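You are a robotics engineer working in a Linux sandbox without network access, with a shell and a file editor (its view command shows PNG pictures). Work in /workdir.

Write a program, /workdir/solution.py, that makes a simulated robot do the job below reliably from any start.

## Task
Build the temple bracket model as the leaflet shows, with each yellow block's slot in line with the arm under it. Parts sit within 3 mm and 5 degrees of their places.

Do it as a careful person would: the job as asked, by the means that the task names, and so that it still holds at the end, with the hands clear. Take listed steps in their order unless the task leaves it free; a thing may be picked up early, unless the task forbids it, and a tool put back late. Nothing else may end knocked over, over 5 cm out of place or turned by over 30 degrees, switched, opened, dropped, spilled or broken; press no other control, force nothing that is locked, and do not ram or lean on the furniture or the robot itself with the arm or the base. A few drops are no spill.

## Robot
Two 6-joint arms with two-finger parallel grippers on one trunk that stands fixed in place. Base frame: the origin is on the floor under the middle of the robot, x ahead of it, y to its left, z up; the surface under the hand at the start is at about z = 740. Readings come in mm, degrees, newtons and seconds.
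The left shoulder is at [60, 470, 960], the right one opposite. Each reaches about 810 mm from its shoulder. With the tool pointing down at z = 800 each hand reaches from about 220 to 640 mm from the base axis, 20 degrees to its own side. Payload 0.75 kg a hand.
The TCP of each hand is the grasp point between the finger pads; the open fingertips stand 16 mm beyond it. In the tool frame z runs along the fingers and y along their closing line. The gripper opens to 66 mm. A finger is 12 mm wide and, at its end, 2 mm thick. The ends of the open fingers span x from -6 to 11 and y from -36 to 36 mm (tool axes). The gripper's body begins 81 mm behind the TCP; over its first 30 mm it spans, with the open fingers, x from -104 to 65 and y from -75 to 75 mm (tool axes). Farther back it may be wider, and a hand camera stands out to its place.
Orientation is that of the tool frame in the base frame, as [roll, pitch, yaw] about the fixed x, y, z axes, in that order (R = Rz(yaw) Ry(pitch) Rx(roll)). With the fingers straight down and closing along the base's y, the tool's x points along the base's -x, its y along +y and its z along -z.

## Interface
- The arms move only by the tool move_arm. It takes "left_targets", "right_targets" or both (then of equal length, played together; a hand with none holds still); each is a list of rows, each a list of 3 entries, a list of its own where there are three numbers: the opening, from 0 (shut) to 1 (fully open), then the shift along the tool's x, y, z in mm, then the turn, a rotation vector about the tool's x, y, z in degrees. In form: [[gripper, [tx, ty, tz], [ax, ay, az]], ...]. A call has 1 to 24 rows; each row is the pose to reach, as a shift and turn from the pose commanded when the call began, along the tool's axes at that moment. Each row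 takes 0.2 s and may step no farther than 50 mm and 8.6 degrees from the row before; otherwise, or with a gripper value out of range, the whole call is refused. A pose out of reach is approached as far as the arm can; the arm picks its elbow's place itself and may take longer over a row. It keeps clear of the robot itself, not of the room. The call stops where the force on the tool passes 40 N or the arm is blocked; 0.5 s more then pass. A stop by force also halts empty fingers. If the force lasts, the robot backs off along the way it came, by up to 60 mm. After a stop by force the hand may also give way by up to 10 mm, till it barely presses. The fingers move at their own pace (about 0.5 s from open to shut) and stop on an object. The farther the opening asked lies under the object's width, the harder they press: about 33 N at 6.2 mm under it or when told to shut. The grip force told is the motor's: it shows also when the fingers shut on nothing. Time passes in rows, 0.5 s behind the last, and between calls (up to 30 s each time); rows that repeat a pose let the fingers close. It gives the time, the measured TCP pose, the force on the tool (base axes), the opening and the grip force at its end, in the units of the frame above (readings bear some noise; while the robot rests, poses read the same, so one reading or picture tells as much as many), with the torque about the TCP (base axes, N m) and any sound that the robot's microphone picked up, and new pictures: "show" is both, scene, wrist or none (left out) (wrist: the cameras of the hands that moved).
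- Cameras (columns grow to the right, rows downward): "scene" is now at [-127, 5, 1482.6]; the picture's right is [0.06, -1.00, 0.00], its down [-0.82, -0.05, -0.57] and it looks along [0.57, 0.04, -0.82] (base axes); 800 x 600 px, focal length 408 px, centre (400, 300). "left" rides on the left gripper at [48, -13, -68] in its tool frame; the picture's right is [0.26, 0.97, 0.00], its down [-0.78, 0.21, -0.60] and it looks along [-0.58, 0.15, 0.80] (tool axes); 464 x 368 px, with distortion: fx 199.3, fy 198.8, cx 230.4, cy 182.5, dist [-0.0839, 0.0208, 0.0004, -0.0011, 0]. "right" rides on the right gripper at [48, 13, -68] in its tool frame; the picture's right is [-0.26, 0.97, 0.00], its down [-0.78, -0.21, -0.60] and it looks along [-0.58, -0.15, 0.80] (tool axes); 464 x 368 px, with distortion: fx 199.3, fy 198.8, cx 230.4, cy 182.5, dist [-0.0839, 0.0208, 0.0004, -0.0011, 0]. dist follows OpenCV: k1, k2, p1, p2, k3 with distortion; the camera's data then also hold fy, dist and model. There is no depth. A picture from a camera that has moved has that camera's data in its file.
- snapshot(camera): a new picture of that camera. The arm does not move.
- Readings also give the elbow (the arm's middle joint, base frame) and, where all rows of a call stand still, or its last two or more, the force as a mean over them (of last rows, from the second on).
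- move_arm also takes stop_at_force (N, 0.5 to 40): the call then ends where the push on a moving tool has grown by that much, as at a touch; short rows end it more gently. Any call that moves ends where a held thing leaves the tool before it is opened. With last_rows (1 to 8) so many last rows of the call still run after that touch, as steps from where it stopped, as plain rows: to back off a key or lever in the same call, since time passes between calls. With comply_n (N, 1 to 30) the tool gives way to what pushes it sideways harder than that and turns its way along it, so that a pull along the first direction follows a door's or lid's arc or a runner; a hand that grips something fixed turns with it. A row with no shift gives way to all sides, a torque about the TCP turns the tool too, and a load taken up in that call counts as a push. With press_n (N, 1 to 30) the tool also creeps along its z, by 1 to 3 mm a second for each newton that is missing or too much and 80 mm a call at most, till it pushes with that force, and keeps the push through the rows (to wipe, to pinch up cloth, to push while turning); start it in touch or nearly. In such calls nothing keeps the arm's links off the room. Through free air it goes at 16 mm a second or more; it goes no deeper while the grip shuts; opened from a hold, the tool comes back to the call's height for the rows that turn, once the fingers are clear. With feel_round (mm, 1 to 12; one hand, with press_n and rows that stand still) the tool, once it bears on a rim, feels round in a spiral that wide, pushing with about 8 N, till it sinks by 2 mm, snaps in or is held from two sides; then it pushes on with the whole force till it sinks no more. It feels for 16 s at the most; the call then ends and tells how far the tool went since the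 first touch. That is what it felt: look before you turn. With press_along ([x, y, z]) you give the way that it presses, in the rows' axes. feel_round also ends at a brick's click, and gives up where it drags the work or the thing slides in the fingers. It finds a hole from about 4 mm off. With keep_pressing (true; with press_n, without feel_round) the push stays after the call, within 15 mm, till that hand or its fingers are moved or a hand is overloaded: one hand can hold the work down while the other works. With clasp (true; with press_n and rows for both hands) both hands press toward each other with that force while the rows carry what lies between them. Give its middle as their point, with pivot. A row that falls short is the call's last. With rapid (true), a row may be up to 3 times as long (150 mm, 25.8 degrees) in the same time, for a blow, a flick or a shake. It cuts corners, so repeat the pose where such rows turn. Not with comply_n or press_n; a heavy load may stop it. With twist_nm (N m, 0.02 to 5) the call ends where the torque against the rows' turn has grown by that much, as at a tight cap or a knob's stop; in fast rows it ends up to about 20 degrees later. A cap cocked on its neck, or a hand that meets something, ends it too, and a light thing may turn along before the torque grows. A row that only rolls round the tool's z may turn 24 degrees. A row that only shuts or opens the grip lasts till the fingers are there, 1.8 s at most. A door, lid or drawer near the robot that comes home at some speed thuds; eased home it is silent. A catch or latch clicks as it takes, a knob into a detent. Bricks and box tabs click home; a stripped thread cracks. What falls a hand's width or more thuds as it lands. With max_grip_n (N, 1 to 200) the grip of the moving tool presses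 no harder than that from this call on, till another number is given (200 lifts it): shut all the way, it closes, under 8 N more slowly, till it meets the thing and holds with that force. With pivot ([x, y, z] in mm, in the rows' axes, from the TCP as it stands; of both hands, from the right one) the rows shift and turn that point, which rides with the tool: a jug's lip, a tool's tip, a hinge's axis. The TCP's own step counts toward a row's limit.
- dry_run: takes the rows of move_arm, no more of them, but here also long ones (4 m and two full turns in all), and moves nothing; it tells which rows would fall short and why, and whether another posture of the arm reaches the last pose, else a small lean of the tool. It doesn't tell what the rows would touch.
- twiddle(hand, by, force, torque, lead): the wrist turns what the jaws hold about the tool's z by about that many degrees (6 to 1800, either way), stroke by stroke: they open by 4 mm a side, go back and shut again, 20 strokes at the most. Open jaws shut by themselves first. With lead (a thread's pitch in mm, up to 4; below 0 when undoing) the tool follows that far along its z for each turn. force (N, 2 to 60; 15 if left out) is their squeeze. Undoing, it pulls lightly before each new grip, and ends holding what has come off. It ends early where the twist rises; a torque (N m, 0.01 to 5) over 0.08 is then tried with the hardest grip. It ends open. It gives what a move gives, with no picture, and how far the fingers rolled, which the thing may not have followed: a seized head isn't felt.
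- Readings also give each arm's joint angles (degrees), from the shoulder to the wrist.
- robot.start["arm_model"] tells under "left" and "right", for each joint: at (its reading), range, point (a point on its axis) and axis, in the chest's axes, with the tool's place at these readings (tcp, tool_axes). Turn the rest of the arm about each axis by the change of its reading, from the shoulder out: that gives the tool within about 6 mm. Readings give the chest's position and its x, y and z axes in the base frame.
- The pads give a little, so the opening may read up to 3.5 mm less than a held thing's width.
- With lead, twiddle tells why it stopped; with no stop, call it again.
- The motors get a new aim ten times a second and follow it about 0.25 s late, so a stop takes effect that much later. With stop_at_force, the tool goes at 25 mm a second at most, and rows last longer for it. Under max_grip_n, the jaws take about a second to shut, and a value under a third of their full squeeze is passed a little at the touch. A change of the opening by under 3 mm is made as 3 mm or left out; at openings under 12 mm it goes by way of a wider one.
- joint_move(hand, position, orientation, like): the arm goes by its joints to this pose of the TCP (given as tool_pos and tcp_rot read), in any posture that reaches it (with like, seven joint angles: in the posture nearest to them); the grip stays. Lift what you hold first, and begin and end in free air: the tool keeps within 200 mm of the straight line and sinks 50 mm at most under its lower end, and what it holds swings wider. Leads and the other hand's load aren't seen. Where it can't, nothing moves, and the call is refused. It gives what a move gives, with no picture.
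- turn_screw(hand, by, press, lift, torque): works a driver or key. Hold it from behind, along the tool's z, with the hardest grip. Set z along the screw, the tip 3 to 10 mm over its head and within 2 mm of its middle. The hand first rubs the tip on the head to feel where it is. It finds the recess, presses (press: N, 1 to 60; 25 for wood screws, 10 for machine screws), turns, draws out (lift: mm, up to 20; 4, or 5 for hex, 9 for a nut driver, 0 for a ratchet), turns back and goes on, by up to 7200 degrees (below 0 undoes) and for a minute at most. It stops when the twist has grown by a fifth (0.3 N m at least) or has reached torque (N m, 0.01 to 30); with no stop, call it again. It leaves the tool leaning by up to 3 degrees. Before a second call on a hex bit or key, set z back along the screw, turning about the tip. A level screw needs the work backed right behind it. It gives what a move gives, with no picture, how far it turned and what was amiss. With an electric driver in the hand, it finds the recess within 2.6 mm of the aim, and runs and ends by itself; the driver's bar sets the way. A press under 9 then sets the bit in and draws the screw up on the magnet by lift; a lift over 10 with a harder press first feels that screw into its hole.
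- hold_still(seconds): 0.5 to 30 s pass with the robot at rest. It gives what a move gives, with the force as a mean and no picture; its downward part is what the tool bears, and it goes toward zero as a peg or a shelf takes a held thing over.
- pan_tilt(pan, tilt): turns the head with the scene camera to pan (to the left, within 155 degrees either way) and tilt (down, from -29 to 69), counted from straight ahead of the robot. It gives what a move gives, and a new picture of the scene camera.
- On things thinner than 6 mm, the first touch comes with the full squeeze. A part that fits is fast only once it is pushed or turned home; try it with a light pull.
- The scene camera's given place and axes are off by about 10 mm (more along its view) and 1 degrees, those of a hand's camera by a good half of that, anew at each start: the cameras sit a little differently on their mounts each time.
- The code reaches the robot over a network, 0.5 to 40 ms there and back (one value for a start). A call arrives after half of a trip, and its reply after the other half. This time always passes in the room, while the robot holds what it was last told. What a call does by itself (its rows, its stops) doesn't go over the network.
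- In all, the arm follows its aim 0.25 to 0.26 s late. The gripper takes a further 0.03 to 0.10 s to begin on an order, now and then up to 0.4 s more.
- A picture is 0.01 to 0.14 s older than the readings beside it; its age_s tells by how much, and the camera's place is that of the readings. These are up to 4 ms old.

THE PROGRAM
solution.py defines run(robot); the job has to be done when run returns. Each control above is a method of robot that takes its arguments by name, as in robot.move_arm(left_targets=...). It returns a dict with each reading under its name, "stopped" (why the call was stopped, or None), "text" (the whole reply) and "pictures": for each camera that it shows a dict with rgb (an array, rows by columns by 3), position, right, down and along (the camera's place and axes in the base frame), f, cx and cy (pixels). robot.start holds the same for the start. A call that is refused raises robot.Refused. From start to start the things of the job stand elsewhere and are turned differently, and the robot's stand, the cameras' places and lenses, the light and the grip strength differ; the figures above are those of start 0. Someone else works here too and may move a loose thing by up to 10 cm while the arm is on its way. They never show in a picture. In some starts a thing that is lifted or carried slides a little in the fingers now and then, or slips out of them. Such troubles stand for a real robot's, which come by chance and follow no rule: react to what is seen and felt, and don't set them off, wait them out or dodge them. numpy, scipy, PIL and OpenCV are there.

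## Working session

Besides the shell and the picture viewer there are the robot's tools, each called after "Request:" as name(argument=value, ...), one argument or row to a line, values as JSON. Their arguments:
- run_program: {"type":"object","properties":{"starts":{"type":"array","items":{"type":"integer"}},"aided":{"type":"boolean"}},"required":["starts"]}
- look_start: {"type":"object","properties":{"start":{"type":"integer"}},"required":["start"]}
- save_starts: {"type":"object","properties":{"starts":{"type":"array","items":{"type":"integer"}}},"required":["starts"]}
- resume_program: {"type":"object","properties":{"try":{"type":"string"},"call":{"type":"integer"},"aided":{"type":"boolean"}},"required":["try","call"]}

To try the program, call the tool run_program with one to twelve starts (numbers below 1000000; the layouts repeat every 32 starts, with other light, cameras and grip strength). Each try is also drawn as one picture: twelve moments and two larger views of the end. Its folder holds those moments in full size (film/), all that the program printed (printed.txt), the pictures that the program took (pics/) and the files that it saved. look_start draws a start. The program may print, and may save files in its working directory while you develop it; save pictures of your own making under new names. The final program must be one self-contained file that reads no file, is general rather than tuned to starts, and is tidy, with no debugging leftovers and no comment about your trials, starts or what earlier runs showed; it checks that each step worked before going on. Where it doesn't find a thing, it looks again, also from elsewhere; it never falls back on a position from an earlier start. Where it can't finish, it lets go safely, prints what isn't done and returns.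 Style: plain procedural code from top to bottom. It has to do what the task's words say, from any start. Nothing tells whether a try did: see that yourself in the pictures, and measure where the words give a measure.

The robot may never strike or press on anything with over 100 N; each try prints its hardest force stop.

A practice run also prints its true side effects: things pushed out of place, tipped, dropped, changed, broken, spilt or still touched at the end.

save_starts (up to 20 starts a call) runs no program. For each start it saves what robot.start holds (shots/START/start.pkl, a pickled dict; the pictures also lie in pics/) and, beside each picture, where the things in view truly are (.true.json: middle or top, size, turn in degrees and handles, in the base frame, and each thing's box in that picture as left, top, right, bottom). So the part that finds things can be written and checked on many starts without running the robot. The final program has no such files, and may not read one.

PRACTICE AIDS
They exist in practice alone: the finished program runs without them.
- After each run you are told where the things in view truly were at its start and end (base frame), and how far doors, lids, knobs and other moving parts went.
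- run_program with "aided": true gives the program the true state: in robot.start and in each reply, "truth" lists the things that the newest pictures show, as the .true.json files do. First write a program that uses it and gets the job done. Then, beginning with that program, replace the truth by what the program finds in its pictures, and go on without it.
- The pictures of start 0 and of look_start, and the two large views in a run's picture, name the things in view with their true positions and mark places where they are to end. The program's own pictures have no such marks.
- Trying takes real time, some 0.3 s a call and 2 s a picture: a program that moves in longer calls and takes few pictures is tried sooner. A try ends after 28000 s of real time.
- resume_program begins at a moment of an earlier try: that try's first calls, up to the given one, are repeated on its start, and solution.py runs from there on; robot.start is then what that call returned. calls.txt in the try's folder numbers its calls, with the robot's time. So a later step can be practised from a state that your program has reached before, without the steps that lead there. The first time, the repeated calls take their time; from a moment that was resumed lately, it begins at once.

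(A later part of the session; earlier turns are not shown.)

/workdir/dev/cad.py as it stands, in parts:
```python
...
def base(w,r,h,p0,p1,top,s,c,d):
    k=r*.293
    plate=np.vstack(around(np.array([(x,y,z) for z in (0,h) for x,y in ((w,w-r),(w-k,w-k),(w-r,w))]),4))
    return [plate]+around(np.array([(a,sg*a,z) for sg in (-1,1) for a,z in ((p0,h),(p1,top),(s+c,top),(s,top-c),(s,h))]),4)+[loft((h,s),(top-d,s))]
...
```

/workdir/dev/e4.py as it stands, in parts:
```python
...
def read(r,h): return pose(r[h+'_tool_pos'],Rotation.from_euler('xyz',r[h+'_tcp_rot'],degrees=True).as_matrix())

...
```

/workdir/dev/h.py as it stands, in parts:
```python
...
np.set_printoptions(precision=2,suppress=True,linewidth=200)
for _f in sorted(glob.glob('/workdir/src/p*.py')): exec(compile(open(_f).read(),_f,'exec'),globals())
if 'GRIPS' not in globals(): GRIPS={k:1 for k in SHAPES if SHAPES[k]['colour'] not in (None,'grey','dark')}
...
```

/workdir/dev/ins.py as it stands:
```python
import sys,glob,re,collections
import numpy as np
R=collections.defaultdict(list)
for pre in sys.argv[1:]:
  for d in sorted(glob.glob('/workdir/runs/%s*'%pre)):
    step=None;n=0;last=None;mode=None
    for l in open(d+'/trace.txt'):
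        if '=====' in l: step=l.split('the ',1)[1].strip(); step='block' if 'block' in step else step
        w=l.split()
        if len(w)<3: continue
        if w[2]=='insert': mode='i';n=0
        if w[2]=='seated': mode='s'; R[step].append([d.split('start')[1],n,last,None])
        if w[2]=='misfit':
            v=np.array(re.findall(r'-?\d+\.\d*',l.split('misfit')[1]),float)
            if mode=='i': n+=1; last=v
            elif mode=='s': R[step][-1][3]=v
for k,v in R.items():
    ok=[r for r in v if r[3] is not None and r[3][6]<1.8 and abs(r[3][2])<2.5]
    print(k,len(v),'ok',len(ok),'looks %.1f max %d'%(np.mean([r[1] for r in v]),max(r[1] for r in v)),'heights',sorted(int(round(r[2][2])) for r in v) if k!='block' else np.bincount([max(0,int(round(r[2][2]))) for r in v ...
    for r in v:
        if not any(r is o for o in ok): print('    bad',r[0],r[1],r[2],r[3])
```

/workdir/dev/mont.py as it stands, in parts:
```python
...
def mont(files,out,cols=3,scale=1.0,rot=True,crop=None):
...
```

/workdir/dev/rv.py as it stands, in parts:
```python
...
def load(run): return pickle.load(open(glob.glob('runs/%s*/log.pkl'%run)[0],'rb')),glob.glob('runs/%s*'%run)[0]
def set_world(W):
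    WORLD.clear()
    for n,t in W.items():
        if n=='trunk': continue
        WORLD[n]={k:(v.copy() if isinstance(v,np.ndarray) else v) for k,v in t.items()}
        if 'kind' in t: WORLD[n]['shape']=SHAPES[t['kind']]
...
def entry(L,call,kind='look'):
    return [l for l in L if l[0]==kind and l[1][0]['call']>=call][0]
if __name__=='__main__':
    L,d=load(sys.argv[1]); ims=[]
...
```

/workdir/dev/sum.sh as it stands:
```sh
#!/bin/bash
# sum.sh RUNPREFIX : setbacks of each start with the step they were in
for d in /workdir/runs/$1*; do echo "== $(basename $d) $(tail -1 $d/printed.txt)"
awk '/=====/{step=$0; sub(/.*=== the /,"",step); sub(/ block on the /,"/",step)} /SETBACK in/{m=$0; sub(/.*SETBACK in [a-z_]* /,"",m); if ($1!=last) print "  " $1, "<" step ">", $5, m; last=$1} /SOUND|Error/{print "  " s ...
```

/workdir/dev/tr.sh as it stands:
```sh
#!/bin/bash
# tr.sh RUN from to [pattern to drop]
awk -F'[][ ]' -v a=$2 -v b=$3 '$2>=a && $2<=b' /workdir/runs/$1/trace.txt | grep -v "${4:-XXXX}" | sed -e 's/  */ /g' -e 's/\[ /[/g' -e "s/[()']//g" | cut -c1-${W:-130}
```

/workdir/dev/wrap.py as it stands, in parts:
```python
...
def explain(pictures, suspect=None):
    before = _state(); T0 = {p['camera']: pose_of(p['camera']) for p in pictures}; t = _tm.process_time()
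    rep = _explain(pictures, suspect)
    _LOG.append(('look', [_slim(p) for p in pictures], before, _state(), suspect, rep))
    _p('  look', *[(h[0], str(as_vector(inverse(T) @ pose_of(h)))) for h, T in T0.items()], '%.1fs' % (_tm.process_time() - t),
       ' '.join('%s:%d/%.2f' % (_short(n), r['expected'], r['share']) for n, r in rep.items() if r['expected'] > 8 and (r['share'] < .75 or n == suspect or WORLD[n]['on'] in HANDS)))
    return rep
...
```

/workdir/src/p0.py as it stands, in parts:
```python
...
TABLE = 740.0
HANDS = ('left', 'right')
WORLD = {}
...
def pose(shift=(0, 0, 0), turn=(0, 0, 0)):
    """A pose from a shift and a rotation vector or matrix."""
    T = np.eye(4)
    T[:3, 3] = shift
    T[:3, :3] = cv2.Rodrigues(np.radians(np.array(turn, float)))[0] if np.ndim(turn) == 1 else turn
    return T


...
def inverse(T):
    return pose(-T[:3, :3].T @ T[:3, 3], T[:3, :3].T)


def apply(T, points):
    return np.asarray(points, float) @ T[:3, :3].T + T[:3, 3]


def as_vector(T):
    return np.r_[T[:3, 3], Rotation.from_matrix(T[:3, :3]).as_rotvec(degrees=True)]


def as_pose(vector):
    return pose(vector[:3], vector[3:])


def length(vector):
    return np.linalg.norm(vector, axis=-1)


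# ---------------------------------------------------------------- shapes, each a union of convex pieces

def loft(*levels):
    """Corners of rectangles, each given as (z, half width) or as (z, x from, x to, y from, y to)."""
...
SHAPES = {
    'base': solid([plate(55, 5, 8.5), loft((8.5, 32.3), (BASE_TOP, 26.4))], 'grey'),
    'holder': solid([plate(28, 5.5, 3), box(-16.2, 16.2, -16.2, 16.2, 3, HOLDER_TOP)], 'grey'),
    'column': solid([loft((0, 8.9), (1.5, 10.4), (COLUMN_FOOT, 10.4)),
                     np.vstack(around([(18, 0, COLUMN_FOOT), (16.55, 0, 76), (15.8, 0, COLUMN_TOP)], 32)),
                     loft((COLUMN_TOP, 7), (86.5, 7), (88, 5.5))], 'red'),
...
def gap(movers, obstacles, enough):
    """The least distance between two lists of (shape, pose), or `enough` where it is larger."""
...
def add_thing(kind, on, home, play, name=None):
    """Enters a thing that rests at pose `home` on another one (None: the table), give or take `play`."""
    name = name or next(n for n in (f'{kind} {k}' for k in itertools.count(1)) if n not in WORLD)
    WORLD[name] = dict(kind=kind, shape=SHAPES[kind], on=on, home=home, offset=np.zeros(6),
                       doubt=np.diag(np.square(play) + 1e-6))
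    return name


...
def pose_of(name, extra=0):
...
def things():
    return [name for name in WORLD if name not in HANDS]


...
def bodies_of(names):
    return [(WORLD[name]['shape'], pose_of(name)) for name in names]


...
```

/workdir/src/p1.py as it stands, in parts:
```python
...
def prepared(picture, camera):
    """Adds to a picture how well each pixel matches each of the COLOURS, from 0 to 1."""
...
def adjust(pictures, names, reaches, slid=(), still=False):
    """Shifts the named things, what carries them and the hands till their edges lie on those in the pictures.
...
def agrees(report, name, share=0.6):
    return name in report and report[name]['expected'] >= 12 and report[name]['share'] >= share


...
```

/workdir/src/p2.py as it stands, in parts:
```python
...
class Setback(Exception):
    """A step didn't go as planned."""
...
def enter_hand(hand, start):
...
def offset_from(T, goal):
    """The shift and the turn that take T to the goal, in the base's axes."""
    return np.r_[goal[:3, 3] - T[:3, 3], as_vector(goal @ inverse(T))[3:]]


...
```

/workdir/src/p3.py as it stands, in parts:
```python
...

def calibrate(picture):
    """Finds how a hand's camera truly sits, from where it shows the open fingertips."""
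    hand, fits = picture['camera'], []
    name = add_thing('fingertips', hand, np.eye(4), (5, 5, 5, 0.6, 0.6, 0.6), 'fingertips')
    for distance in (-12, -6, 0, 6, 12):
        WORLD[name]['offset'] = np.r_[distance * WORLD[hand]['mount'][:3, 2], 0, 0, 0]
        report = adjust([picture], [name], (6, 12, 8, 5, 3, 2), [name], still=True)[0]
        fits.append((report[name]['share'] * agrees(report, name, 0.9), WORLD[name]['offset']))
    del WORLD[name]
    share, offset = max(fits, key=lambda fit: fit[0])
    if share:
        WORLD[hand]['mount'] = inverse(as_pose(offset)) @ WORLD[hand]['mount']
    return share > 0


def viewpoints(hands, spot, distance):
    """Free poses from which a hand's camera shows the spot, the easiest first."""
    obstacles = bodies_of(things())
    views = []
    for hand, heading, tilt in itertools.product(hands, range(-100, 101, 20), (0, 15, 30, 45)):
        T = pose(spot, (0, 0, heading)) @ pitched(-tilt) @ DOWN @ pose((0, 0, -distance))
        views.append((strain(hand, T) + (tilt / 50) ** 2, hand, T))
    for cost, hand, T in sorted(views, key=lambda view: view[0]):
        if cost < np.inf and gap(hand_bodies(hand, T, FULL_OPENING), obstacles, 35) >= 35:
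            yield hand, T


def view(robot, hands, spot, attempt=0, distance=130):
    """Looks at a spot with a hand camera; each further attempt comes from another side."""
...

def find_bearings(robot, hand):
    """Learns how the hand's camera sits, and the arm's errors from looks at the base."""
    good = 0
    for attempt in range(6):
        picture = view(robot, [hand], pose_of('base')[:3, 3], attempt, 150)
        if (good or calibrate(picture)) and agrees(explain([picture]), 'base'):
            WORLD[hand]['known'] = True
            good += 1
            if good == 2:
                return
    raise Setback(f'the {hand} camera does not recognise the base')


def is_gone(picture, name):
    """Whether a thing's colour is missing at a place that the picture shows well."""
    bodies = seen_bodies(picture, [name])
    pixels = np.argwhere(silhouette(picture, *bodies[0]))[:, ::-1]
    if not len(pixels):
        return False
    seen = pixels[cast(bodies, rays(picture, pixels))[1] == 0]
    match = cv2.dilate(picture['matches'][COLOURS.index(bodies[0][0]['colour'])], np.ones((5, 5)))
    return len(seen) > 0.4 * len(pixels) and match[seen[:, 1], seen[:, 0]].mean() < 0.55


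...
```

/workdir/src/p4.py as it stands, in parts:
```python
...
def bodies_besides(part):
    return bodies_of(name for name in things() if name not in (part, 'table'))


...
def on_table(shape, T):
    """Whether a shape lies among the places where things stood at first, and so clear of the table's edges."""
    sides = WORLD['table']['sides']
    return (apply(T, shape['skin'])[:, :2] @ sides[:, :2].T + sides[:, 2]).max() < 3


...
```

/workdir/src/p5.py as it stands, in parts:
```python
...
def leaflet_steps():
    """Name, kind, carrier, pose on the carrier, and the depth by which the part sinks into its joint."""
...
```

View /workdir/pics/a.png

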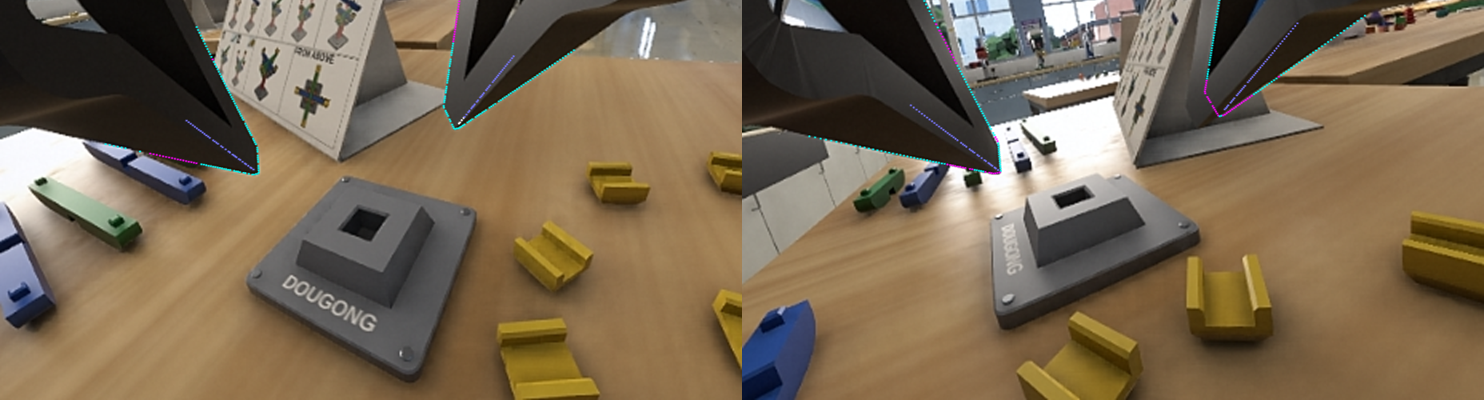

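```bash
cd /workdir && python3 - <<'E'
s=open('src/p3.py').read()
a=s.index('def calibrate'); b=s.index('def viewpoints')
s=s[:a]+'''def mount_fits(picture):
    """How a hand's camera may truly sit, judged by where it shows the open fingertips, and how well each way fits."""
    mount, fits = WORLD[picture['camera']]['mount'], []
    name = add_thing('fingertips', picture['camera'], np.eye(4), (5, 5, 5, 0.6, 0.6, 0.6), 'fingertips')
    for distance, sideways in itertools.product((-14, -7, 0, 7, 14), (None, -6, 6)):
        WORLD[name]['offset'] = np.r_[distance * mount[:3, 2], 0, 0, 0]
        if sideways:
            adjust([picture], [name], (6,), [name], still=True)
            WORLD[name]['offset'][1] += sideways / 3
        report = adjust([picture], [name], (4, 3, 3, 2) if sideways else (6, 12, 8, 5, 3, 2), [name] * (not sideways), still=True)[0]
        fits.append((report[name]['share'] * agrees(report, name), inverse(as_pose(WORLD[name]['offset'])) @ mount))
    del WORLD[name]
    return fits


'''+s[b:]
open('src/p3.py','w').write(s)
E
cat > dev/x11.py <<'E'
from rv import *
for st in range(20):
    start=pickle.load(open('shots/%d/start.pkl'%st,'rb')); WORLD.clear()
    for hand in HANDS: enter_hand(hand,start)
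    add_thing('table', None, pose((0, 0, TABLE)), np.zeros(6), 'table')
    for hand in HANDS:
        P=prepared(start['pictures'][hand],hand); f=mount_fits(P); b=max(f,key=lambda e:e[0])
        print(st,hand[0],'%.2f'%b[0],as_vector(b[1]@inverse(WORLD[hand]['mount']))[:3].round(1),''.join('X' if length((m@inverse(b[1]))[:3,3])<.7 else '.' for s,m in f),'2nd %.2f'%max([0]+[s for s,m in f if length((m@inverse(b[1]))[:3,3])>.7]))
E
time python3 dev/x11.py
```

```text
0 l 0.97 [-0.4 -8.7 -0.8] ...X.XX.XXXXXX. 2nd 0.69
0 r 0.99 [-8.1  0.2  5.6] X.XX.XX.XX..X.. 2nd 0.79
1 l 1.00 [-1.4  3.5  3.6] XX.XX.XX.XX.XX. 2nd 0.76
1 r 1.00 [-4.5  2.  -6.5] X..X..XXXXXXXXX 2nd 0.73
2 l 0.99 [ 8.  -5.6 -4.7] X.XX.XXXXX.XXX. 2nd 0.70
2 r 1.00 [ 0.7 -4.8  4.6] XXXXXXXXXXXXXXX 2nd 0.00
3 l 0.97 [  5.5  -2.4 -13.2] X..X.....X..X.X 2nd 0.87
3 r 1.00 [-5.2  2.5 -2.5] XXXXXXXXXXXXXXX 2nd 0.00
4 l 0.96 [-1.9 -1.5  7.9] X..X.XX..X..X.. 2nd 0.74
4 r 1.00 [ 9.8 -3.  -8.3] X.....X..X.XXX. 2nd 0.74
5 l 1.00 [-2.   1.8  0.7] XX.XX.XXXXXXXXX 2nd 0.00
5 r 1.00 [-5.3 -2.7  3. ] X.XXXXXXXXXXXXX 2nd 0.00
6 l 0.99 [-3.   2.4  9.7] XX.X.XX..X..X.. 2nd 0.76
6 r 1.00 [-2.3 -2.1  3.7] X.XXXXXX.XXXXXX 2nd 0.73
7 l 0.98 [ 5.1  0.2 -4.6] X..X.XX.XXXXXXX 2nd 0.71
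7 r 1.00 [ 1.1 -1.4  4. ] X..XXXXXXX.XX.X 2nd 0.74
8 l 0.97 [-4.7 -4.4 -3.3] ...X..X.XXXXXXX 2nd 0.84
8 r 1.00 [-3.   4.9  7. ] X..XX.XX.XX.X.. 2nd 0.73
9 l 0.97 [ 9.1 -5.2 -6.2] X..X..X..X..XXX 2nd 0.72
9 r 0.96 [ 4.3 -2.8  4.2] X.XXXXX.XX.XXXX 2nd 0.76
10 l 0.95 [-6.6  1.   1.1] XX.XXXX.XX..X.X 2nd 0.75
10 r 1.00 [-0.  -0.6 -2.9] XX.XXXXXXXXXXXX 2nd 0.73
11 l 0.95 [ 1.2 -6.9 -0.8] X..X.XXXXXXXX.X 2nd 0.70
11 r 1.00 [ 2.7  6.  -0.4] XX.XXXXXXXXXXXX 2nd 0.00
12 l 0.97 [1.2 0.3 1.3] XXXXXXXXXXXXXXX 2nd 0.00
12 r 0.99 [ 2.2  2.7 -0.8] XX.XXXXXXXXXXXX 2nd 0.70
13 l 1.00 [ 4.4  4.6 -5.8] X..X..X.XX.XXXX 2nd 0.73
13 r 0.99 [ 0.8  1.2 -0.4] XXXXXXXXXXXXXXX 2nd 0.00
14 l 0.98 [-8.8  1.6  4.9] XXXX.XX..X..X.. 2nd 0.73
14 r 0.99 [-6.2  1.6 -9.1] X.....X.XXXXXXX 2nd 0.89
15 l 0.98 [ 0.4  3.4 -3.1] XX.XX.XX.XX.XX. 2nd 0.74
15 r 0.97 [ 3.  -3.9 -1.6] XX.X.XXXXXXXX.X 2nd 0.00
16 l 0.99 [-2.4 -0.8  0.3] XXXXXXXXXXXXXXX 2nd 0.00
16 r 1.00 [-1.  -1.6 -0.2] XXXXXXXXXXXXXXX 2nd 0.00
17 l 0.95 [-3.  -3.7 -6. ] X..X..XX.XXXXXX 2nd 0.71
17 r 1.00 [-2.4  0.1  8.1] X.XX.XXXXX..X.. 2nd 0.78
18 l 1.00 [ 6.6  0.6 -1.8] X.XX.XX.XXX.XX. 2nd 0.73
18 r 1.00 [ 0.2  7.9 -3.3] X..X.XXX.XXXXXX 2nd 0.73
19 l 0.99 [-0.3  3.3 -1.4] XXXXXXXXXX.XXXX 2nd 0.00
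19 r 1.00 [-3.1 -0.4  2.8] XXXXXXXXXXXXXXX 2nd 0.00
real	0m15.452s
user	0m15.342s
sys	0m0.107s
```

```bash
cd /workdir && python3 - <<'E'
s=open('src/p3.py').read()
a=s.index('def mount_fits'); b=s.index('def viewpoints')
s=s[:a]+'''def mount_fits(picture):
    """How a hand's camera may truly sit, judged by where it shows the open fingertips, and how well each way fits."""
    mount, fits = WORLD[picture['camera']]['mount'], []
    name = add_thing('fingertips', picture['camera'], np.eye(4), (5, 5, 5, 0.6, 0.6, 0.6), 'fingertips')
    for distance in range(-15, 16, 5):
        WORLD[name]['offset'] = np.r_[distance * mount[:3, 2], 0, 0, 0]
        report = adjust([picture], [name], (6, 12, 8, 5, 3, 2), [name], still=True)[0]
        fits.append((report[name]['share'] * agrees(report, name), inverse(as_pose(WORLD[name]['offset'])) @ mount))
    del WORLD[name]
    return fits


'''+s[b:]
a=s.index('def find_bearings'); b=s.index('def is_gone')
s=s[:a]+'''def find_bearings(robot, hand):
    """Learns how the hand's camera sits, and the arm's errors from looks at the base."""
    fits, good = mount_fits(prepared(robot.start['pictures'][hand], hand)), 0
    for attempt in range(8):
        picture = view(robot, [hand], pose_of('base')[:3, 3], attempt, 150)
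        if not good:
            fits += mount_fits(picture)
            share, WORLD[hand]['mount'] = max(fits, key=first)
            if share < 0.93 - 0.05 * attempt:
                continue
        if agrees(explain([picture]), 'base'):
            WORLD[hand]['known'] = True
            good += 1
            if good == 2:
                return
    raise Setback(f'the {hand} camera does not recognise the base')


'''+s[b:]
open('src/p3.py','w').write(s)
s=open('src/p0.py').read()
s=s.replace('''def length(vector):
    return np.linalg.norm(vector, axis=-1)
''','''def length(vector):
    return np.linalg.norm(vector, axis=-1)


def first(entry):
    return entry[0]
''')
open('src/p0.py','w').write(s)
import re,glob
for f in glob.glob('src/p*.py'):
    s=open(f).read()
    s=re.sub(r'key=lambda (\w+): \1\[0\]\)',r'key=first)',s)
    open(f,'w').write(s)
E
grep -n "\bfirst\b" src/*.py | grep -v "key=first" | cut -c1-170; python3 dev/ins.py 020 021
```

```text
src/p0.py:62:def first(entry):
src/p1.py:72:def seen_bodies(picture, first=()):
src/p1.py:73:    """All bodies in the camera's frame, those of the named things first."""
src/p1.py:74:    names = list(first) + [name for name in things() if name not in first]
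src/p1.py:86:    """Depth, body number and face normal of what each ray meets first."""
src/p1.py:119:    """Points on the edges of the first `count` bodies that the picture should show, with the colours beside them.
src/p1.py:249:    With `slid`, the first round slides those things onto their colours; with `still`, only the named things
src/p1.py:351:            first = offsets_now()
src/p1.py:357:                restore(first)
src/p2.py:77:    for first in range(1, len(commands), 16):
src/p2.py:78:        send(robot, hand, commands[first:first + 16])
src/p3.py:138:    """Free poses from which a hand's camera shows the spot, the easiest first."""
src/p4.py:71:    """Whether a shape lies among the places where things stood at first, and so clear of the table's edges."""
column 12 ok 12 looks 6.2 max 8 heights [0, 0, 1, 1, 1, 2, 2, 2, 2, 15, 15, 15]
capital 10 ok 10 looks 4.1 max 5 heights [0, 0, 0, 1, 1, 1, 1, 1, 2, 2]
short blue 11 ok 10 looks 4.5 max 7 heights [0, 1, 1, 1, 1, 1, 2, 2, 2, 2, 2]
    bad 7 4 [ 0.9  0.7  2.3  0.9 -0.5 -0.1  0.9] [-2.3  0.3  1.   0.4 -0.3 -1.1  2.3]
short green 10 ok 7 looks 6.3 max 8 heights [0, 1, 1, 1, 1, 1, 10, 11, 11, 12]
    bad 19 7 [ 0.6 -0.5 11.2  0.4  0.5  0.2  0.6] None
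    bad 3 7 [ 0.6 -0.7 11.6  1.  -0.3  0.9  1. ] None
    bad 5 8 [ 1.  -0.9 10.9  0.6  0.1  0.8  1.2] None
block 65 ok 65 looks 4.0 max 8 heights [16, 27, 19, 0, 2, 1]
middle blue 8 ok 7 looks 4.5 max 6 heights [0, 0, 0, 0, 0, 1, 1, 2]
    bad 8 4 [-0.6 -0.4  1.  -0.   1.   0.3  0.6] [-1.8  0.5  0.7  0.6  0.3 -0.1  1.8]
middle green 7 ok 7 looks 7.4 max 11 heights [-2, 0, 0, 1, 1, 1, 1]
long blue 7 ok 7 looks 4.6 max 6 heights [0, 0, 0, 1, 1, 1, 2]
long green 5 ok 4 looks 8.8 max 15 heights [0, 0, 1, 1, 9]
    bad 6 11 [-0.1 -0.1  8.7  0.5 -0.2  0.3  0.6] [-0.   0.8  0.7 -2.   2.4  1.7  3.3]
```

```bash
cd /workdir && sed -i 's/def seen_bodies(picture, first=()):/def seen_bodies(picture, leading=()):/; s/names = list(first) + \[name for name in things() if name not in first\]/names = list(leading) + [name for name in things() if name not in leading]/; s/            first = offsets_now()/            narrow = offsets_now()/; s/                restore(first)/                restore(narrow)/' src/p1.py && sed -i 's/for first in range(1, len(commands), 16):/for k in range(1, len(commands), 16):/; s/commands\[first:first + 16\]/commands[k:k + 16]/' src/p2.py && cat dev/x3.py | head -30; dev/sum.sh 02 6; cat > dev/map.py <<'E'
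from rv import *
def topview(extra=(),S=1.3):
    im=np.full((int(620*S),int(1100*S),3),235,'u1')
    px=lambda p: (np.c_[(550-p[:,1])*S,(820-p[:,0])*S]*16).astype('i4')
    col=dict(yellow=(220,200,0),orange=(240,120,0),red=(200,0,0),green=(0,150,0),blue=(0,60,220),grey=(120,120,120))
    for shape,T in sorted(bodies_of([n for n in things() if n!='table']),key=lambda b:b[1][2,3]):
        for pc in shape['pieces']: cv2.fillConvexPoly(im,cv2.convexHull(px(apply(T,pc))),col.get(shape['colour'],(190,190,190)),cv2.LINE_AA,4)
    for shape,T in extra:
        for pc in shape['pieces']: cv2.polylines(im,[cv2.convexHull(px(apply(T,pc)))],True,(0,0,0),1,cv2.LINE_AA,4)
    for x in range(200,801,100): cv2.putText(im,str(x),(2,int((820-x)*S)),0,.4,(0,0,0))
    for y in range(-500,501,100): cv2.putText(im,str(y),(int((550-y)*S)-10,12),0,.4,(0,0,0))
    return im,px
if __name__=='__main__':
    ims=[]
    for run in sys.argv[1:]:
        L,d=load(run); l=[l for l in L if l[0]=='plan'][-1]; set_world(l[2]); im,px=topview()
        for x in range(220,700,12):
            for y in range(-300,300,12):
                T=pose((x,y,TABLE))
                if on_table(SHAPES['block'],T): cv2.circle(im,tuple(px(T[None,:3,3])[0].tolist()),16,(0,0,0) if gap([(SHAPES['capital'],T)],bodies_besides(None),15)>=15 else (255,255,255),-1,cv2.LINE_AA,4)
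        ims.append(im)
    mont(ims,'pics/a.png',1,.75)
E
python3 dev/map.py 021_start4 021_start9
```

```text
from rv import *
L,d=load(sys.argv[1])
for l in [l for l in L if l[0]=='plan'][::int(sys.argv[2])]:
    set_world(l[2]); t=time.time()
    for part in loose_parts():
        kind=WORLD[part]['kind']
        if gets_hemmed_in(part):
            picks = cheapest(all_holds(part, pose_of(part)), 3)
            later = [(0, hand, cheapest(grasp_styles(kind), 1)[0][1]) for hand in HANDS]
            r=plan_relay(part, picks, later, model_before(kind))
            print(l[1],part,pose_of(part)[:2,3],[round(p[0],1) for p in picks],[(round(x[0],1),x[1],as_vector(x[4])[[0,1,5]]) for x in r])
    print(l[1],'%.1fs'%(time.time()-t))
== 020_start0 placed 15 calls 779 cpu 103
  [180 <far/short green> pick the block 2 is not where it was
  [701 <long green> travel the long green 1 has slipped out of the fingers
  [720 <long green> pick the fingers did not close on the long green 1
  [743 <long green> pick the fingers did not close on the long green 1
  [760 <long green> pick the fingers did not close on the long green 1
  [777 <long green> pick the fingers did not close on the long green 1
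== 020_start1 placed 16 calls 705 cpu 92
  [700 <far/long green> travel the left hand has no free way
  [701 <far/long green> travel the left hand has no free way
  [702 <far/long green> travel the left hand has no free way
  [703 <far/long green> travel the left hand has no free way
  [704 <far/long green> travel the left hand has no free way
  [705 <far/long green> travel the left hand has no free way
== 020_start13 placed 15 calls 506 cpu 84
  [498 <long green> build_step no grasp is free
  [502 <long green> build_step no grasp is free
  [503 <long green> build_step no grasp is free
  [504 <long green> build_step no grasp is free
  [505 <long green> build_step no grasp is free
  [506 <long green> build_step no grasp is free
== 020_start2 placed 19 calls 636 cpu 83
  [613 <near/long green> build_step no grasp is free
  [620 <near/long green> build_step no block was found
  [624 <near/long green> build_step no block was found
  [628 <near/long green> build_step no block was found
  [632 <near/long green> build_step no block was found
  [636 <near/long green> build_step no block was found
== 021_start19 placed 3 calls 222 cpu 37
  [214 <short green> seated the short green is not seen in its place
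  [218 <short green> find_parts no hand can look at a place
  [219 <short green> find_parts no hand can look at a place
  [220 <short green> find_parts no hand can look at a place
  [221 <short green> find_parts no hand can look at a place
  [222 <short green> find_parts no hand can look at a place
== 021_start3 placed 3 calls 254 cpu 42
  [112 <capital> pick the capital 1 is not seen in the fingers
  [217 <short green> seated the short green is not seen in its place
  [242 <short green> build_step no short green was found
  [252 <short green> build_step no grasp is free
  [253 <short green> build_step no grasp is free
  [254 <short green> build_step no grasp is free
== 021_start4 placed 1 calls 81 cpu 17
  [73 <capital> build_step no grasp is free
  [77 <capital> build_step no grasp is free
  [78 <capital> build_step no grasp is free
  [79 <capital> build_step no grasp is free
  [80 <capital> build_step no grasp is free
  [81 <capital> build_step no grasp is free
== 021_start5 placed 3 calls 186 cpu 30
  [76 <capital> pick the capital 1 is not where it was
  [179 <short green> seated the short green is not seen in its place
  [183 <short green> build_step no grasp is free
  [184 <short green> build_step no grasp is free
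  [185 <short green> build_step no grasp is free
  [186 <short green> build_step no grasp is free
== 021_start6 placed 15 calls 917 cpu 129
  [79 <capital> pick the capital 1 is not where it was
  [116 179] SOUND ['heard: thud']
  [116 <capital> travel the capital 1 has slipped out of the fingers
  [915 <long green> insert the long green 1 does not go into its joint
  [916 <long green> free_hands there is no room to put the long green 1 down
  [917 <long green> free_hands there is no room to put the long green 1 down
== 021_start7 placed 18 calls 839 cpu 116
  [834 <left/long blue> travel the left hand has no free way
  [835 <left/long blue> travel the left hand has no free way
  [836 <left/long blue> travel the left hand has no free way
  [837 <left/long blue> travel the left hand has no free way
  [838 <left/long blue> travel the left hand has no free way
  [839 <left/long blue> travel the left hand has no free way
== 021_start8 placed 20 calls 709 cpu 106
  [405 <right/middle blue> pick the block 9 is not where it was
== 021_start9 placed 1 calls 95 cpu 16
  [87 <capital> build_step no grasp is free
  [91 <capital> build_step no grasp is free
  [92 <capital> build_step no grasp is free
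  [93 <capital> build_step no grasp is free
  [94 <capital> build_step no grasp is free
  [95 <capital> build_step no grasp is free
```

View /workdir/pics/a.png

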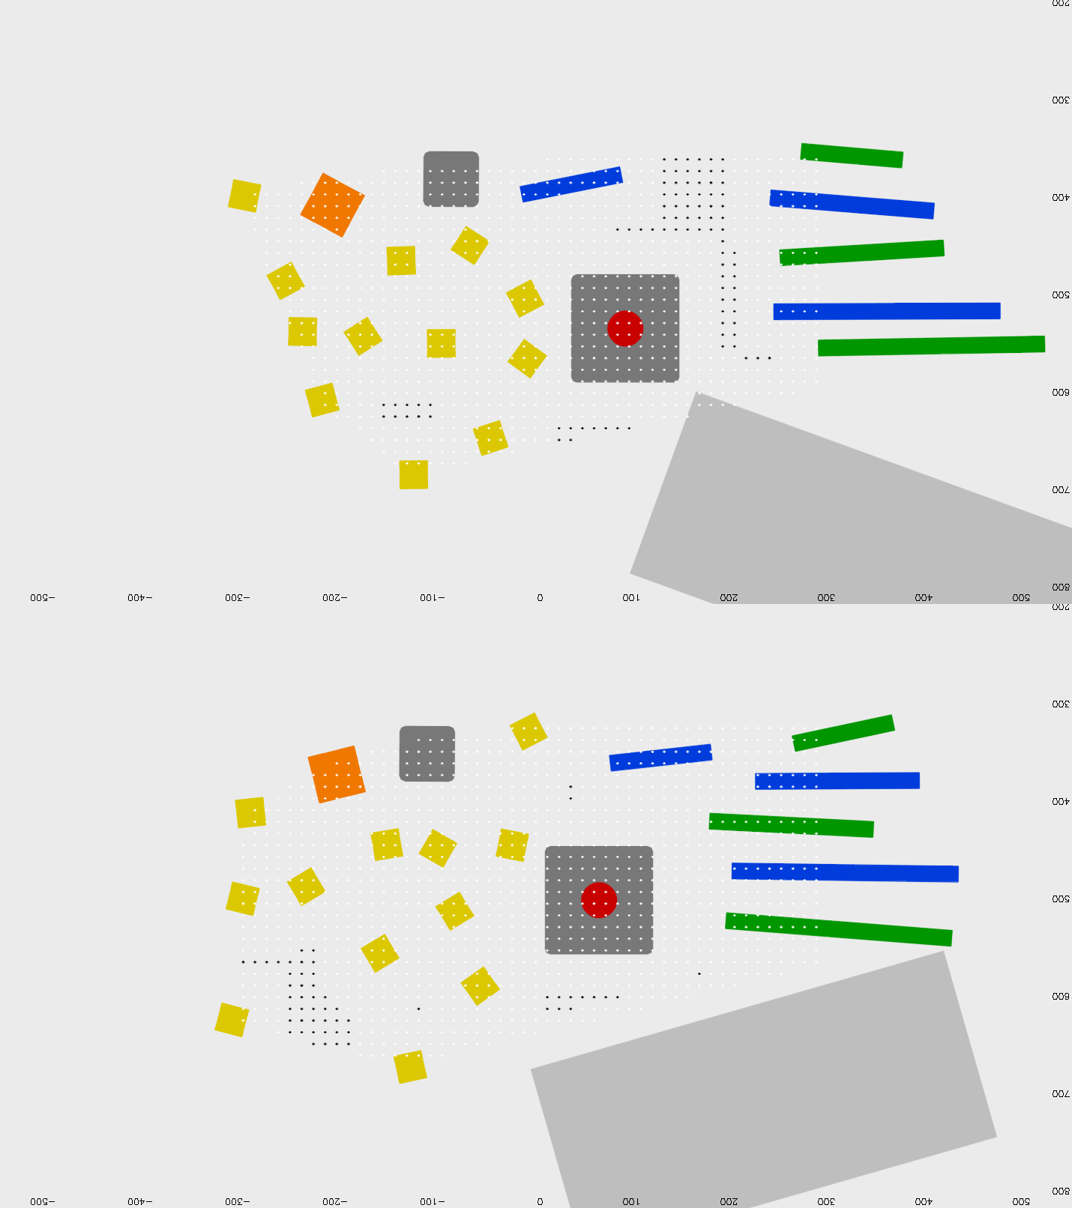

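```bash
cd /workdir && cat dev/x2.py; W=200 dev/tr.sh 021_start7 820 836; echo; W=160 dev/tr.sh 020_start0 692 703; echo;  W=160 dev/tr.sh 021_start6 108 118; sed -n '698,702p' runs/020_start0/calls.txt | cut -c1-200;  sed -n '112,117p' runs/021_start6/calls.txt | cut -c1-200
```

```text
from rv import *
L,d=load(sys.argv[1])
l=[l for l in L if l[0]=='call' and l[2]=='travel' and l[1]>=int(sys.argv[2])][0]
set_world(l[3]); hand,goal=l[4]
print(hand,as_vector(pose_of(hand)),as_vector(goal),joints_for(hand,goal),strain(hand,goal))
names=[n for n in things() if n not in held_by(hand)]
for lev in (0,40,80,130,190,250):
    T=pulled_in(hand,raised(goal,lev)); b=hand_bodies(hand,T,40)
    print(lev,T[:3,3],joints_for(hand,T),'%.1f'%strain(hand,T),[(k,n,round(gap([b[k]],bodies_of([n]),30))) for k in range(5) for n in names if gap([b[k]],bodies_of([n]),30)<30])
import time
t=time.time()
try: travel(None,hand,goal)
except Exception as e: print(repr(e))
print(time.time()-t)
[820 997] nudge [-0.9 -1.3 -1.6] err [-0.6 0.5 -0.7 -0.1 0.5 0. ] 
[822 1000] glide [0. 0. 35.] err [3. 1.7 0.1 0. -0.3 0.1]
[823 1000] look r, [0.2 -0. 0. 0. -0.1 0. ] 0.3s k1:114/1.00
[823 1000] set_down 
[823 1000] travel right, [276.7 -40.1 790.4], [62.3 47.2 79.1 -1.8 55.5 65.8]
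[826 1006] look r, [0.6 0.6 -1.3 0.2 -0.1 -0.1] 0.3s k1:114/1.00
[827 1008] glide [0.5 -0.4 -24.8] err [0.6 0.7 0.1 0. -0.1 -0. ]
[828 1008] nudge [-0.7 -0.7 -6.1] err [-0.1 -0.9 0.4 0.8 -0.5 0. ] contact
[828 1008] release 
[831 1012] glide [0. 0. 38.] err [0.2 0.9 0.6 0.2 -0. 0. ]
[832 1012] look r, [-0.4 1. 0.1 -0.2 -0. -0. ] 0.2s k1:81/0.96
[832 1012] plan block 1 [274.3 -40.1 0.2] cost 0.0 left tcp [0.7 0. 21.5] z [0.2 0. -1. ] relay None 0.2s
[832 1012] pick 
[832 1012] travel right, [230. -470. 1010.], [-5.1 -24.2 120.4 -1.9 86. -1.3]
[834 1020] travel left, [275. -40.1 806. ], [-69.5 62.7 45.6 5.1 70. -74.4]
[834 1020] SETBACK in travel the left hand has no free way
[834 1020] SETBACK in pick the left hand has no free way
[834 1020] SETBACK in build_step the left hand has no free way
[834 1020] free_hands 
[834 1020] find_parts 
[835 1021] discover scene []
[835 1021] make_room 
[835 1021] build_step =========== the left block on the long blue
[835 1021] plan block 1 [274.3 -40.1 0.2] cost 0.0 left tcp [0.7 0. 21.5] z [0.2 0. -1. ] relay None 0.2s
[835 1021] pick 
[835 1021] travel left, [275. -40.1 806. ], [-69.5 62.7 45.6 5.1 70. -74.4]
[835 1021] SETBACK in travel the left hand has no free way
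[835 1021] SETBACK in pick the left hand has no free way
[835 1021] SETBACK in build_step the left hand has no free way
[835 1021] free_hands 
[835 1021] find_parts 
[836 1023] discover scene []
[836 1023] make_room 
[836 1023] build_step =========== the left block on the long blue
[836 1023] plan block 1 [274.3 -40.1 0.2] cost 0.0 left tcp [0.7 0. 21.5] z [0.2 0. -1. ] relay None 0.2s
[836 1023] pick 
[836 1023] travel left, [275. -40.1 806. ], [-69.5 62.7 45.6 5.1 70. -74.4]
[836 1023] SETBACK in travel the left hand has no free way
[836 1023] SETBACK in pick the left hand has no free way
[836 1023] SETBACK in build_step the left hand has no free way
[836 1023] free_hands 
[836 1023] find_parts 

[692 897] look l, [0. 0. 0. 0. 0. 0.] 0.4s base:51/0.46 lG1:172/0.59
[693 899] glide [1.1 0.3 -23.9] err [0.8 -0.7 2.2 0.2 -0.3 -0. ]
[694 899] look l, [-0. 0. -0.2 -0. 0. 0. ] 0.4s base:33/0.30 lG1:170/0.64
[695 900] nudge [-0.7 0.4 -3.4] err [1.8 -0.5 2.5 0.2 -0.9 0. ] 
[696 901] nudge [-1.8 0.5 -2.5] err [-1.6 0. 1.5 0.4 0.2 -0.1] 
[697 902] nudge [1.6 -0. -1.5] err [-0.9 -0.1 1.6 0.3 -0. -0. ] 
[699 904] glide [0. 0. 35.] err [1.1 0.3 0.6 0. -0. 0. ]
[700 904] look l, [-0.7 -1.1 0.3 -0.1 0.2 -0.2] 0.2s lG1:123/0.88
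[700 904] insert 
[700 904] travel left, [495.1 83. 971.6], [-45.6 49.9 39.5 12.2 77.8 -48.2]
[701 907] STOPPED stopped in row 5 left hand: the held thing left the tool; the commanded pose is now the measured one [-9.2, 0.5, -1.3] [-1.8, 0.2, -0.7]
[701 907] SETBACK in travel the long green 1 has slipped out of the fingers
[701 907] SETBACK in insert the long green 1 has slipped out of the fingers
[701 907] SETBACK in build_step the long green 1 has slipped out of the fingers
[701 907] free_hands 
[703 910] glide [0. 0. 35.] err [2.6 -0.7 17. -0.6 -2.2 0.2]
[703 910] find_parts 
[703 910] travel left, [230. 470. 1010.], [0.1 -24.9 120.8 -2.4 85.1 -1.6]

[108 168] glide [1.8 2.1 -25.7] err [0.2 -1.1 0.8 -0.2 -0.3 -0.5]
[109 168] look l, [0.2 0.1 0. 0.1 -0. 0. ] 0.5s capital1:196/1.00
[110 170] glide [-0.1 1.1 -26.2] err [0.3 0.2 0.6 0.4 0. -0.1]
[111 170] look l, [0.3 -0.3 0.1 0. 0. 0. ] 0.1s holder:44/0.15 k3:10/0.74 k5:15/0.74
[113 173] glide [0. 0. 35.] err [-0.4 0.2 -1.3 -0.1 0.1 0.3]
[114 173] look l, [0. -0.1 -0.8 0.1 0.1 -0. ] 0.5s capital1:202/0.99
[114 173] insert 
[114 173] travel left, [516.2 47. 888.8], [-45.9 56.6 43.8 17.2 64.6 -51.2]
[116 179] STOPPED stopped in row 2 left hand: the held thing left the tool; the commanded pose is now the measured one [-6.5, 7.4, -2.3] [-1.0, -1.0, 0.3]
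[116 179] SOUND [heard: thud]
[116 179] SETBACK in travel the capital 1 has slipped out of the fingers
[116 179] SETBACK in insert the capital 1 has slipped out of the fingers
[116 179] SETBACK in build_step the capital 1 has slipped out of the fingers
[116 179] free_hands 
698 903.0 s move_arm
699 904.4 s move_arm
700 904.4 s snapshot
701 906.9 s move_arm
702 908.2 s move_arm
112 171.6 s move_arm
113 172.9 s move_arm
114 172.9 s snapshot
115 177.3 s move_arm
116 178.6 s move_arm
117 179.4 s joint_move
```

```bash
cd /workdir && python3 dev/x2.py 021_start7 834; python3 dev/x2.py 020_start1 700
```

```text
left [ 229.32  471.55 1010.72   -0.09 -179.99   -0.35] [275.04 -40.12 806.02  -0.24 170.     0.02] [-69.49  62.72  45.63   5.11  69.97 -74.39] 0.0
0 [275.04 -40.12 806.02] [-69.49  62.72  45.63   5.11  69.97 -74.39] 0.0 [(0, 'block 1', 29), (1, 'block 1', 29)]
40 [275.04 -40.12 846.02] [-69.49  59.77  43.39   4.8   75.08 -73.43] 0.0 []
80 [275.04 -40.12 886.02] [-69.49  57.71  39.51   4.56  80.93 -72.4 ] 0.0 []
130 [275.04 -40.12 936.02] [-69.49  56.85  31.53   4.4   89.64 -70.93] 0.1 []
190 [275.04 -40.12 996.02] [-69.49  62.27   9.58   4.71 105.94 -68.15] inf []
250 [ 265.4   -12.85 1056.02] [-69.52  56.03   9.4    5.06 112.26 -67.02] inf []
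Setback('the left hand has no free way')
0.040065765380859375
left [ 229.3   468.55 1009.2    -0.09 -179.92    0.36] [296.66 -55.07 805.48  34.01 131.45 -14.09] [-73.04  53.73  76.4   64.28  32.53 -97.86] 0.035547525555334955
0 [296.66 -55.07 805.48] [-73.04  53.73  76.4   64.28  32.53 -97.86] 0.0 [(0, 'block 1', 24), (1, 'block 1', 24), (2, 'the long green', 26)]
40 [296.66 -55.07 845.48] [-73.04  49.    76.25  57.79  34.72 -90.04] 0.0 [(2, 'the long green', 16)]
80 [296.66 -55.07 885.48] [-73.04  44.81  75.07  51.7   37.64 -82.47] 0.0 [(0, 'the long green', 29)]
130 [296.66 -55.07 935.48] [-73.04  40.47  72.12  45.02  42.27 -73.73] 0.0 []
190 [296.66 -55.07 995.48] [-73.04  36.76  66.27  38.58  49.14 -64.47] 0.0 []
250 [ 296.66  -55.07 1055.48] [-73.04  35.    57.52  33.74  57.38 -56.34] 0.0 []
AttributeError("'NoneType' object has no attribute 'move_arm'")
0.8905136585235596
```

```bash
cd /workdir && cat > dev/fin.py <<'E'
"""final accuracy: truth (last seen) vs ideal, and the map vs ideal"""
from rv import *
def ideal():
    P={'base':np.eye(4)}
    for name,kind,carrier,home,_ in leaflet_steps(): P[name]=P[carrier]@home
    return P
for run in sys.argv[1:]:
    L,d=load(run); set_world(L[-1][2]); I=ideal(); B=pose_of('base')
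    tr={}
    T=[l for l in L if l[0]=='truth']
    for l in T[-12:]:
        for t in l[2]: tr[t['name']]=t
    if '-v' in run: print(tr)
    print(run); print({k:(v.get('middle') or v.get('top'),v.get('turn')) for k,v in tr.items()})
    for n in I:
        if n in WORLD and n!='base' and ('block' not in n or 'long' in n): print('  ',n,offset_from(B@I[n],pose_of(n)))
E
python3 dev/fin.py 021_start8 021_start7 | cut -c1-1500
```

```text
021_start8
{'red column': (None, None), 'capital block': (None, None), 'short blue arm': (None, None), 'bearing block': (None, None), 'middle blue arm': (None, None), 'middle green arm': (None, None), 'long blue arm': (None, None), 'long green arm': (None, None)}
   the column [-0.    0.05 -0.   -0.17  0.02  0.08]
   the capital [ 0.03  0.31 -0.   -0.25  0.07  0.21]
   the short blue [ 0.02  0.76 -0.02 -0.38  0.06  0.23]
   the short green [ 0.19  0.36  0.01 -0.2   0.16  0.3 ]
   the middle blue [ 0.19  1.09  0.08 -0.39 -0.01  0.1 ]
   the middle green [ 0.44  0.44  0.02 -0.16  0.24  0.39]
   the long blue [ 0.29  1.01  0.17 -0.31 -0.1  -0.21]
   the long green [ 1.16  0.48  0.08 -0.13  0.29  0.4 ]
   the far block on the long green [ 1.26  1.25 -0.44 -0.12  0.23  0.21]
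   the right block on the long blue [-0.14  1.12  0.73 -0.31 -0.1  -0.21]
   the left block on the long blue [ 0.59  1.13 -0.46 -0.34 -0.19  0.08]
   the near block on the long green [ 0.5   0.35  0.85  0.74 -0.73  0.72]
021_start7
{'red column': (None, None), 'capital block': (None, None), 'short blue arm': (None, None), 'short green arm': (None, None), 'bearing block': (None, None), 'middle blue arm': (None, None), 'middle green arm': (None, None), 'long blue arm': (None, None), 'long green arm': (None, None)}
   the column [-0.  0.  0. -0.  0. -0.]
   the capital [-0.  0.  0. -0.  0. -0.]
   the short blue [-0.  0.  0. -0. -0. -0.]
   the short green [-0.  0.  0. -0.  0. -0.]
   the middle blue [-0.  0.  0. -0.  0. -0.]
   the middle green [-0.  0. -0. -0.  0. -0.]
   the long blue [-0.  0. -0. -0.  0. -0.]
   the long green [-0.  0. -0. -0.  0. -0.]
   the far block on the long green [-0.  0. -0. -0.  0. -0.]
   the right block on the long blue [-0.39 -0.61 -0.43  0.53  0.73  0.28]
```

```bash
cd /workdir && ls runs/021_start8 | head; ls runs/021_start8/pics | tail -4; python3 - <<'E'
import pickle
L=pickle.load(open('runs/021_start8/log.pkl','rb'))
T=[l for l in L if l[0]=='truth']; print(len(T)); 
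for t in T[-1][2]: print(t)
E
cat runs/021_start8/*.txt | grep -v '^\[' | grep -v "move_arm\|snapshot\|joint_move\|pan_tilt" | cut -c1-300 | head -40
```

```text
calls.txt
film
film.png
log.pkl
pics
printed.txt
solution.py
trace.txt
755_right.json
755_right.png
760_right.json
760_right.png
709
{'name': 'red column', 'centre': [470.0, -70.0, 795.0], 'size': [34.0, 36.0, 88.0], 'yaw': -90.0, 'tilt': 0, 'foot_top_z': [751.0, 839.0]}
{'name': 'capital block', 'centre': [470.0, -70.0, 842.0], 'size': [48.0, 48.0, 29.0], 'yaw': -180.0, 'tilt': 0, 'foot_top_z': [828.0, 857.0]}
{'name': 'short blue arm', 'centre': [469.0, -69.0, 858.0], 'size': [104.0, 16.0, 26.0], 'yaw': -90.0, 'tilt': 0, 'foot_top_z': [845.0, 871.0]}
{'name': 'bearing block', 'centre': [509.0, -69.0, 874.0], 'size': [28.0, 28.0, 18.0], 'yaw': -180.0, 'tilt': 0, 'foot_top_z': [865.0, 883.0]}
{'name': 'bearing block', 'centre': [399.0, -70.0, 904.0], 'size': [28.0, 28.0, 18.0], 'yaw': 1.0, 'tilt': 0, 'foot_top_z': [895.0, 913.0]}
{'name': 'bearing block', 'centre': [471.0, -141.0, 904.0], 'size': [28.0, 28.0, 18.0], 'yaw': -89.0, 'tilt': 0, 'foot_top_z': [895.0, 913.0]}
{'name': 'bearing block', 'centre': [469.0, 34.0, 934.0], 'size': [28.0, 28.0, 18.0], 'yaw': -90.0, 'tilt': 0, 'foot_top_z': [925.0, 943.0]}
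{'name': 'middle blue arm', 'centre': [470.0, -69.0, 888.0], 'size': [168.0, 16.0, 26.0], 'yaw': -89.0, 'tilt': 0, 'foot_top_z': [875.0, 901.0]}
{'name': 'middle green arm', 'centre': [470.0, -69.0, 888.0], 'size': [168.0, 16.0, 26.0], 'yaw': -179.0, 'tilt': 0, 'foot_top_z': [875.0, 901.0]}
{'name': 'bearing block', 'centre': [469.0, -29.0, 874.0], 'size': [28.0, 28.0, 18.0], 'yaw': -90.0, 'tilt': 0, 'foot_top_z': [865.0, 883.0]}
{'name': 'bearing block', 'centre': [470.0, 3.0, 904.0], 'size': [28.0, 28.0, 18.0], 'yaw': -89.0, 'tilt': 0, 'foot_top_z': [895.0, 913.0]}
{'name': 'bearing block', 'centre': [542.0, -69.0, 904.0], 'size': [28.0, 28.0, 18.0], 'yaw': -180.0, 'tilt': 0, 'foot_top_z': [895.0, 913.0]}
{'name': 'bearing block', 'centre': [575.0, -69.0, 934.0], 'size': [28.0, 28.0, 18.0], 'yaw': -180.0, 'tilt': 0, 'foot_top_z': [925.0, 943.0]}
{'name': 'long blue arm', 'centre': [471.0, -70.0, 918.0], 'size': [232.0, 16.0, 26.0], 'yaw': -89.0, 'tilt': 0, 'foot_top_z': [905.0, 931.0]}
{'name': 'long green arm', 'centre': [471.0, -70.0, 918.0], 'size': [232.0, 16.0, 26.0], 'yaw': -180.0, 'tilt': 0, 'foot_top_z': [905.0, 931.0]}
{'name': 'bearing block', 'centre': [470.0, -109.0, 874.0], 'size': [28.0, 28.0, 18.0], 'yaw': -89.0, 'tilt': 0, 'foot_top_z': [865.0, 883.0]}
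the block 9 is not where it was; looking again
placed 20 calls 709 cpu 106
```

```bash
cd /workdir && cat > dev/yaw.py <<'E'
from rv import *
for run in sys.argv[1:]:
    L,d=load(run); truth={l[1]:l[2] for l in L if l[0]=='truth'}; out=[]
    step=None
    for l in L:
        if l[0]=='call' and l[2]=='build_step': step=l[4]; 
        if l[0]=='call' and l[2]=='insert': out.append([_ for _ in [step[0][4:].replace(' block on the ','/')]]); ins=True
        if l[0]=='call' and l[2] in('pick',): ins=False
        if l[0]=='look' and out and ins and step[1] not in('column','capital'):
            set_world(l[3]); c=step[2]
            if c not in WORLD: continue
            y=np.degrees(np.arctan2(pose_of(c)[1,0],pose_of(c)[0,0])); y=(y+45)%90-45
            nm=c[4:]+' arm' if c!='the capital' else 'capital block'
            t=[t for t in truth.get(l[1][0]['call'],[]) if t['name']==nm]
            out[-1].append('%.1f/%s'%(y,'%d'%((t[0]['yaw']+45)%90-45) if t else '?'))
    print(run)
    for o in out[2:]: print('  ',*o[:9])
E
python3 dev/yaw.py 021_start7 020_start0
```

```text
021_start7
   short blue 0.5/0 -0.4/0 -0.7/0 -0.3/0 0.2/0
   short blue -0.2/-1 -0.6/-1 -0.8/-1 -0.9/-1 -0.9/-1 -0.7/-1 -0.0/-1 -0.7/-1
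   short green -1.0/-1 -1.1/-1 -0.9/-1 -0.8/-1 -0.6/-1 -0.5/-1 0.3/0 0.5/0
   far/short green -0.1/0 -0.2/0 -0.3/0 -0.2/0
   right/short blue -0.3/0 -0.3/0 -0.1/0 -0.5/0 -0.2/0
   left/short blue 0.1/0 -0.2/0 -0.1/0 -0.6/-1 -0.6/-1 -0.4/0
   near/short green 0.2/0 0.1/0 -0.2/0 0.7/1 1.1/1
   middle blue 0.8/1 0.8/1 0.5/1 0.7/1 0.7/1
   middle green 0.6/1 0.6/1 0.6/1 0.6/1 1.0/1 0.9/1 1.2/1
   far/middle green 0.6/1 0.6/1 0.6/1 0.5/1 0.5/1
   right/middle blue 0.8/1 0.6/1 0.7/1 0.8/1
   left/middle blue 0.8/1 1.0/1 0.3/0 0.5/0 0.3/0
   near/middle green 0.5/1 0.5/1 0.3/1 0.0/0 -0.6/0 -0.2/0
   long blue 0.6/0 0.3/0 -0.1/0 0.3/0 -0.2/0
   long green -0.3/0 -0.4/0 -0.3/0 -0.3/0 -0.2/0 -0.3/0 -0.2/0 -0.3/0
   far/long green 0.3/0 0.6/1 1.0/1 1.0/1 0.1/2 0.9/1
   right/long blue 0.4/1 0.4/1 0.4/1 0.3/1 0.1/0 0.3/1 0.2/0
020_start0
   short blue 0.4/0 0.6/0 0.6/1 0.8/1 0.9/1
   short green 0.7/1 0.6/1 1.0/1 0.6/1 0.6/1 0.6/1
   far/short green 0.4/1 0.6/1 -0.0/0 1.4/2 0.8/1 0.7/1 0.8/1 0.4/1
   right/short blue 0.4/1 0.4/1 -0.3/0 0.4/0
   left/short blue 0.7/0 0.7/0 1.1/1 1.2/1
   near/short green 0.3/0 0.3/0 1.0/1 0.1/0 0.3/0
   middle blue 0.6/1 0.4/1 0.5/1 0.3/0 0.6/0
   middle green -0.1/0 0.0/0 0.1/0 0.1/0 0.2/0 0.1/0 -0.0/0 -0.2/0
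   far/middle green 0.2/0 1.6/2 1.7/2 0.4/3 2.6/3
   right/middle blue 2.2/3 2.5/3 2.4/3 2.6/3 2.5/3
   left/middle blue 2.6/3 2.3/3 2.5/3 3.7/3 1.7/2 1.5/2 1.6/2 1.4/2
   near/middle green 1.5/2 1.9/2 2.0/2 2.3/3 2.3/3
   long blue 1.8/3 1.7/3 1.5/3 1.3/2 0.9/2
   long green
```

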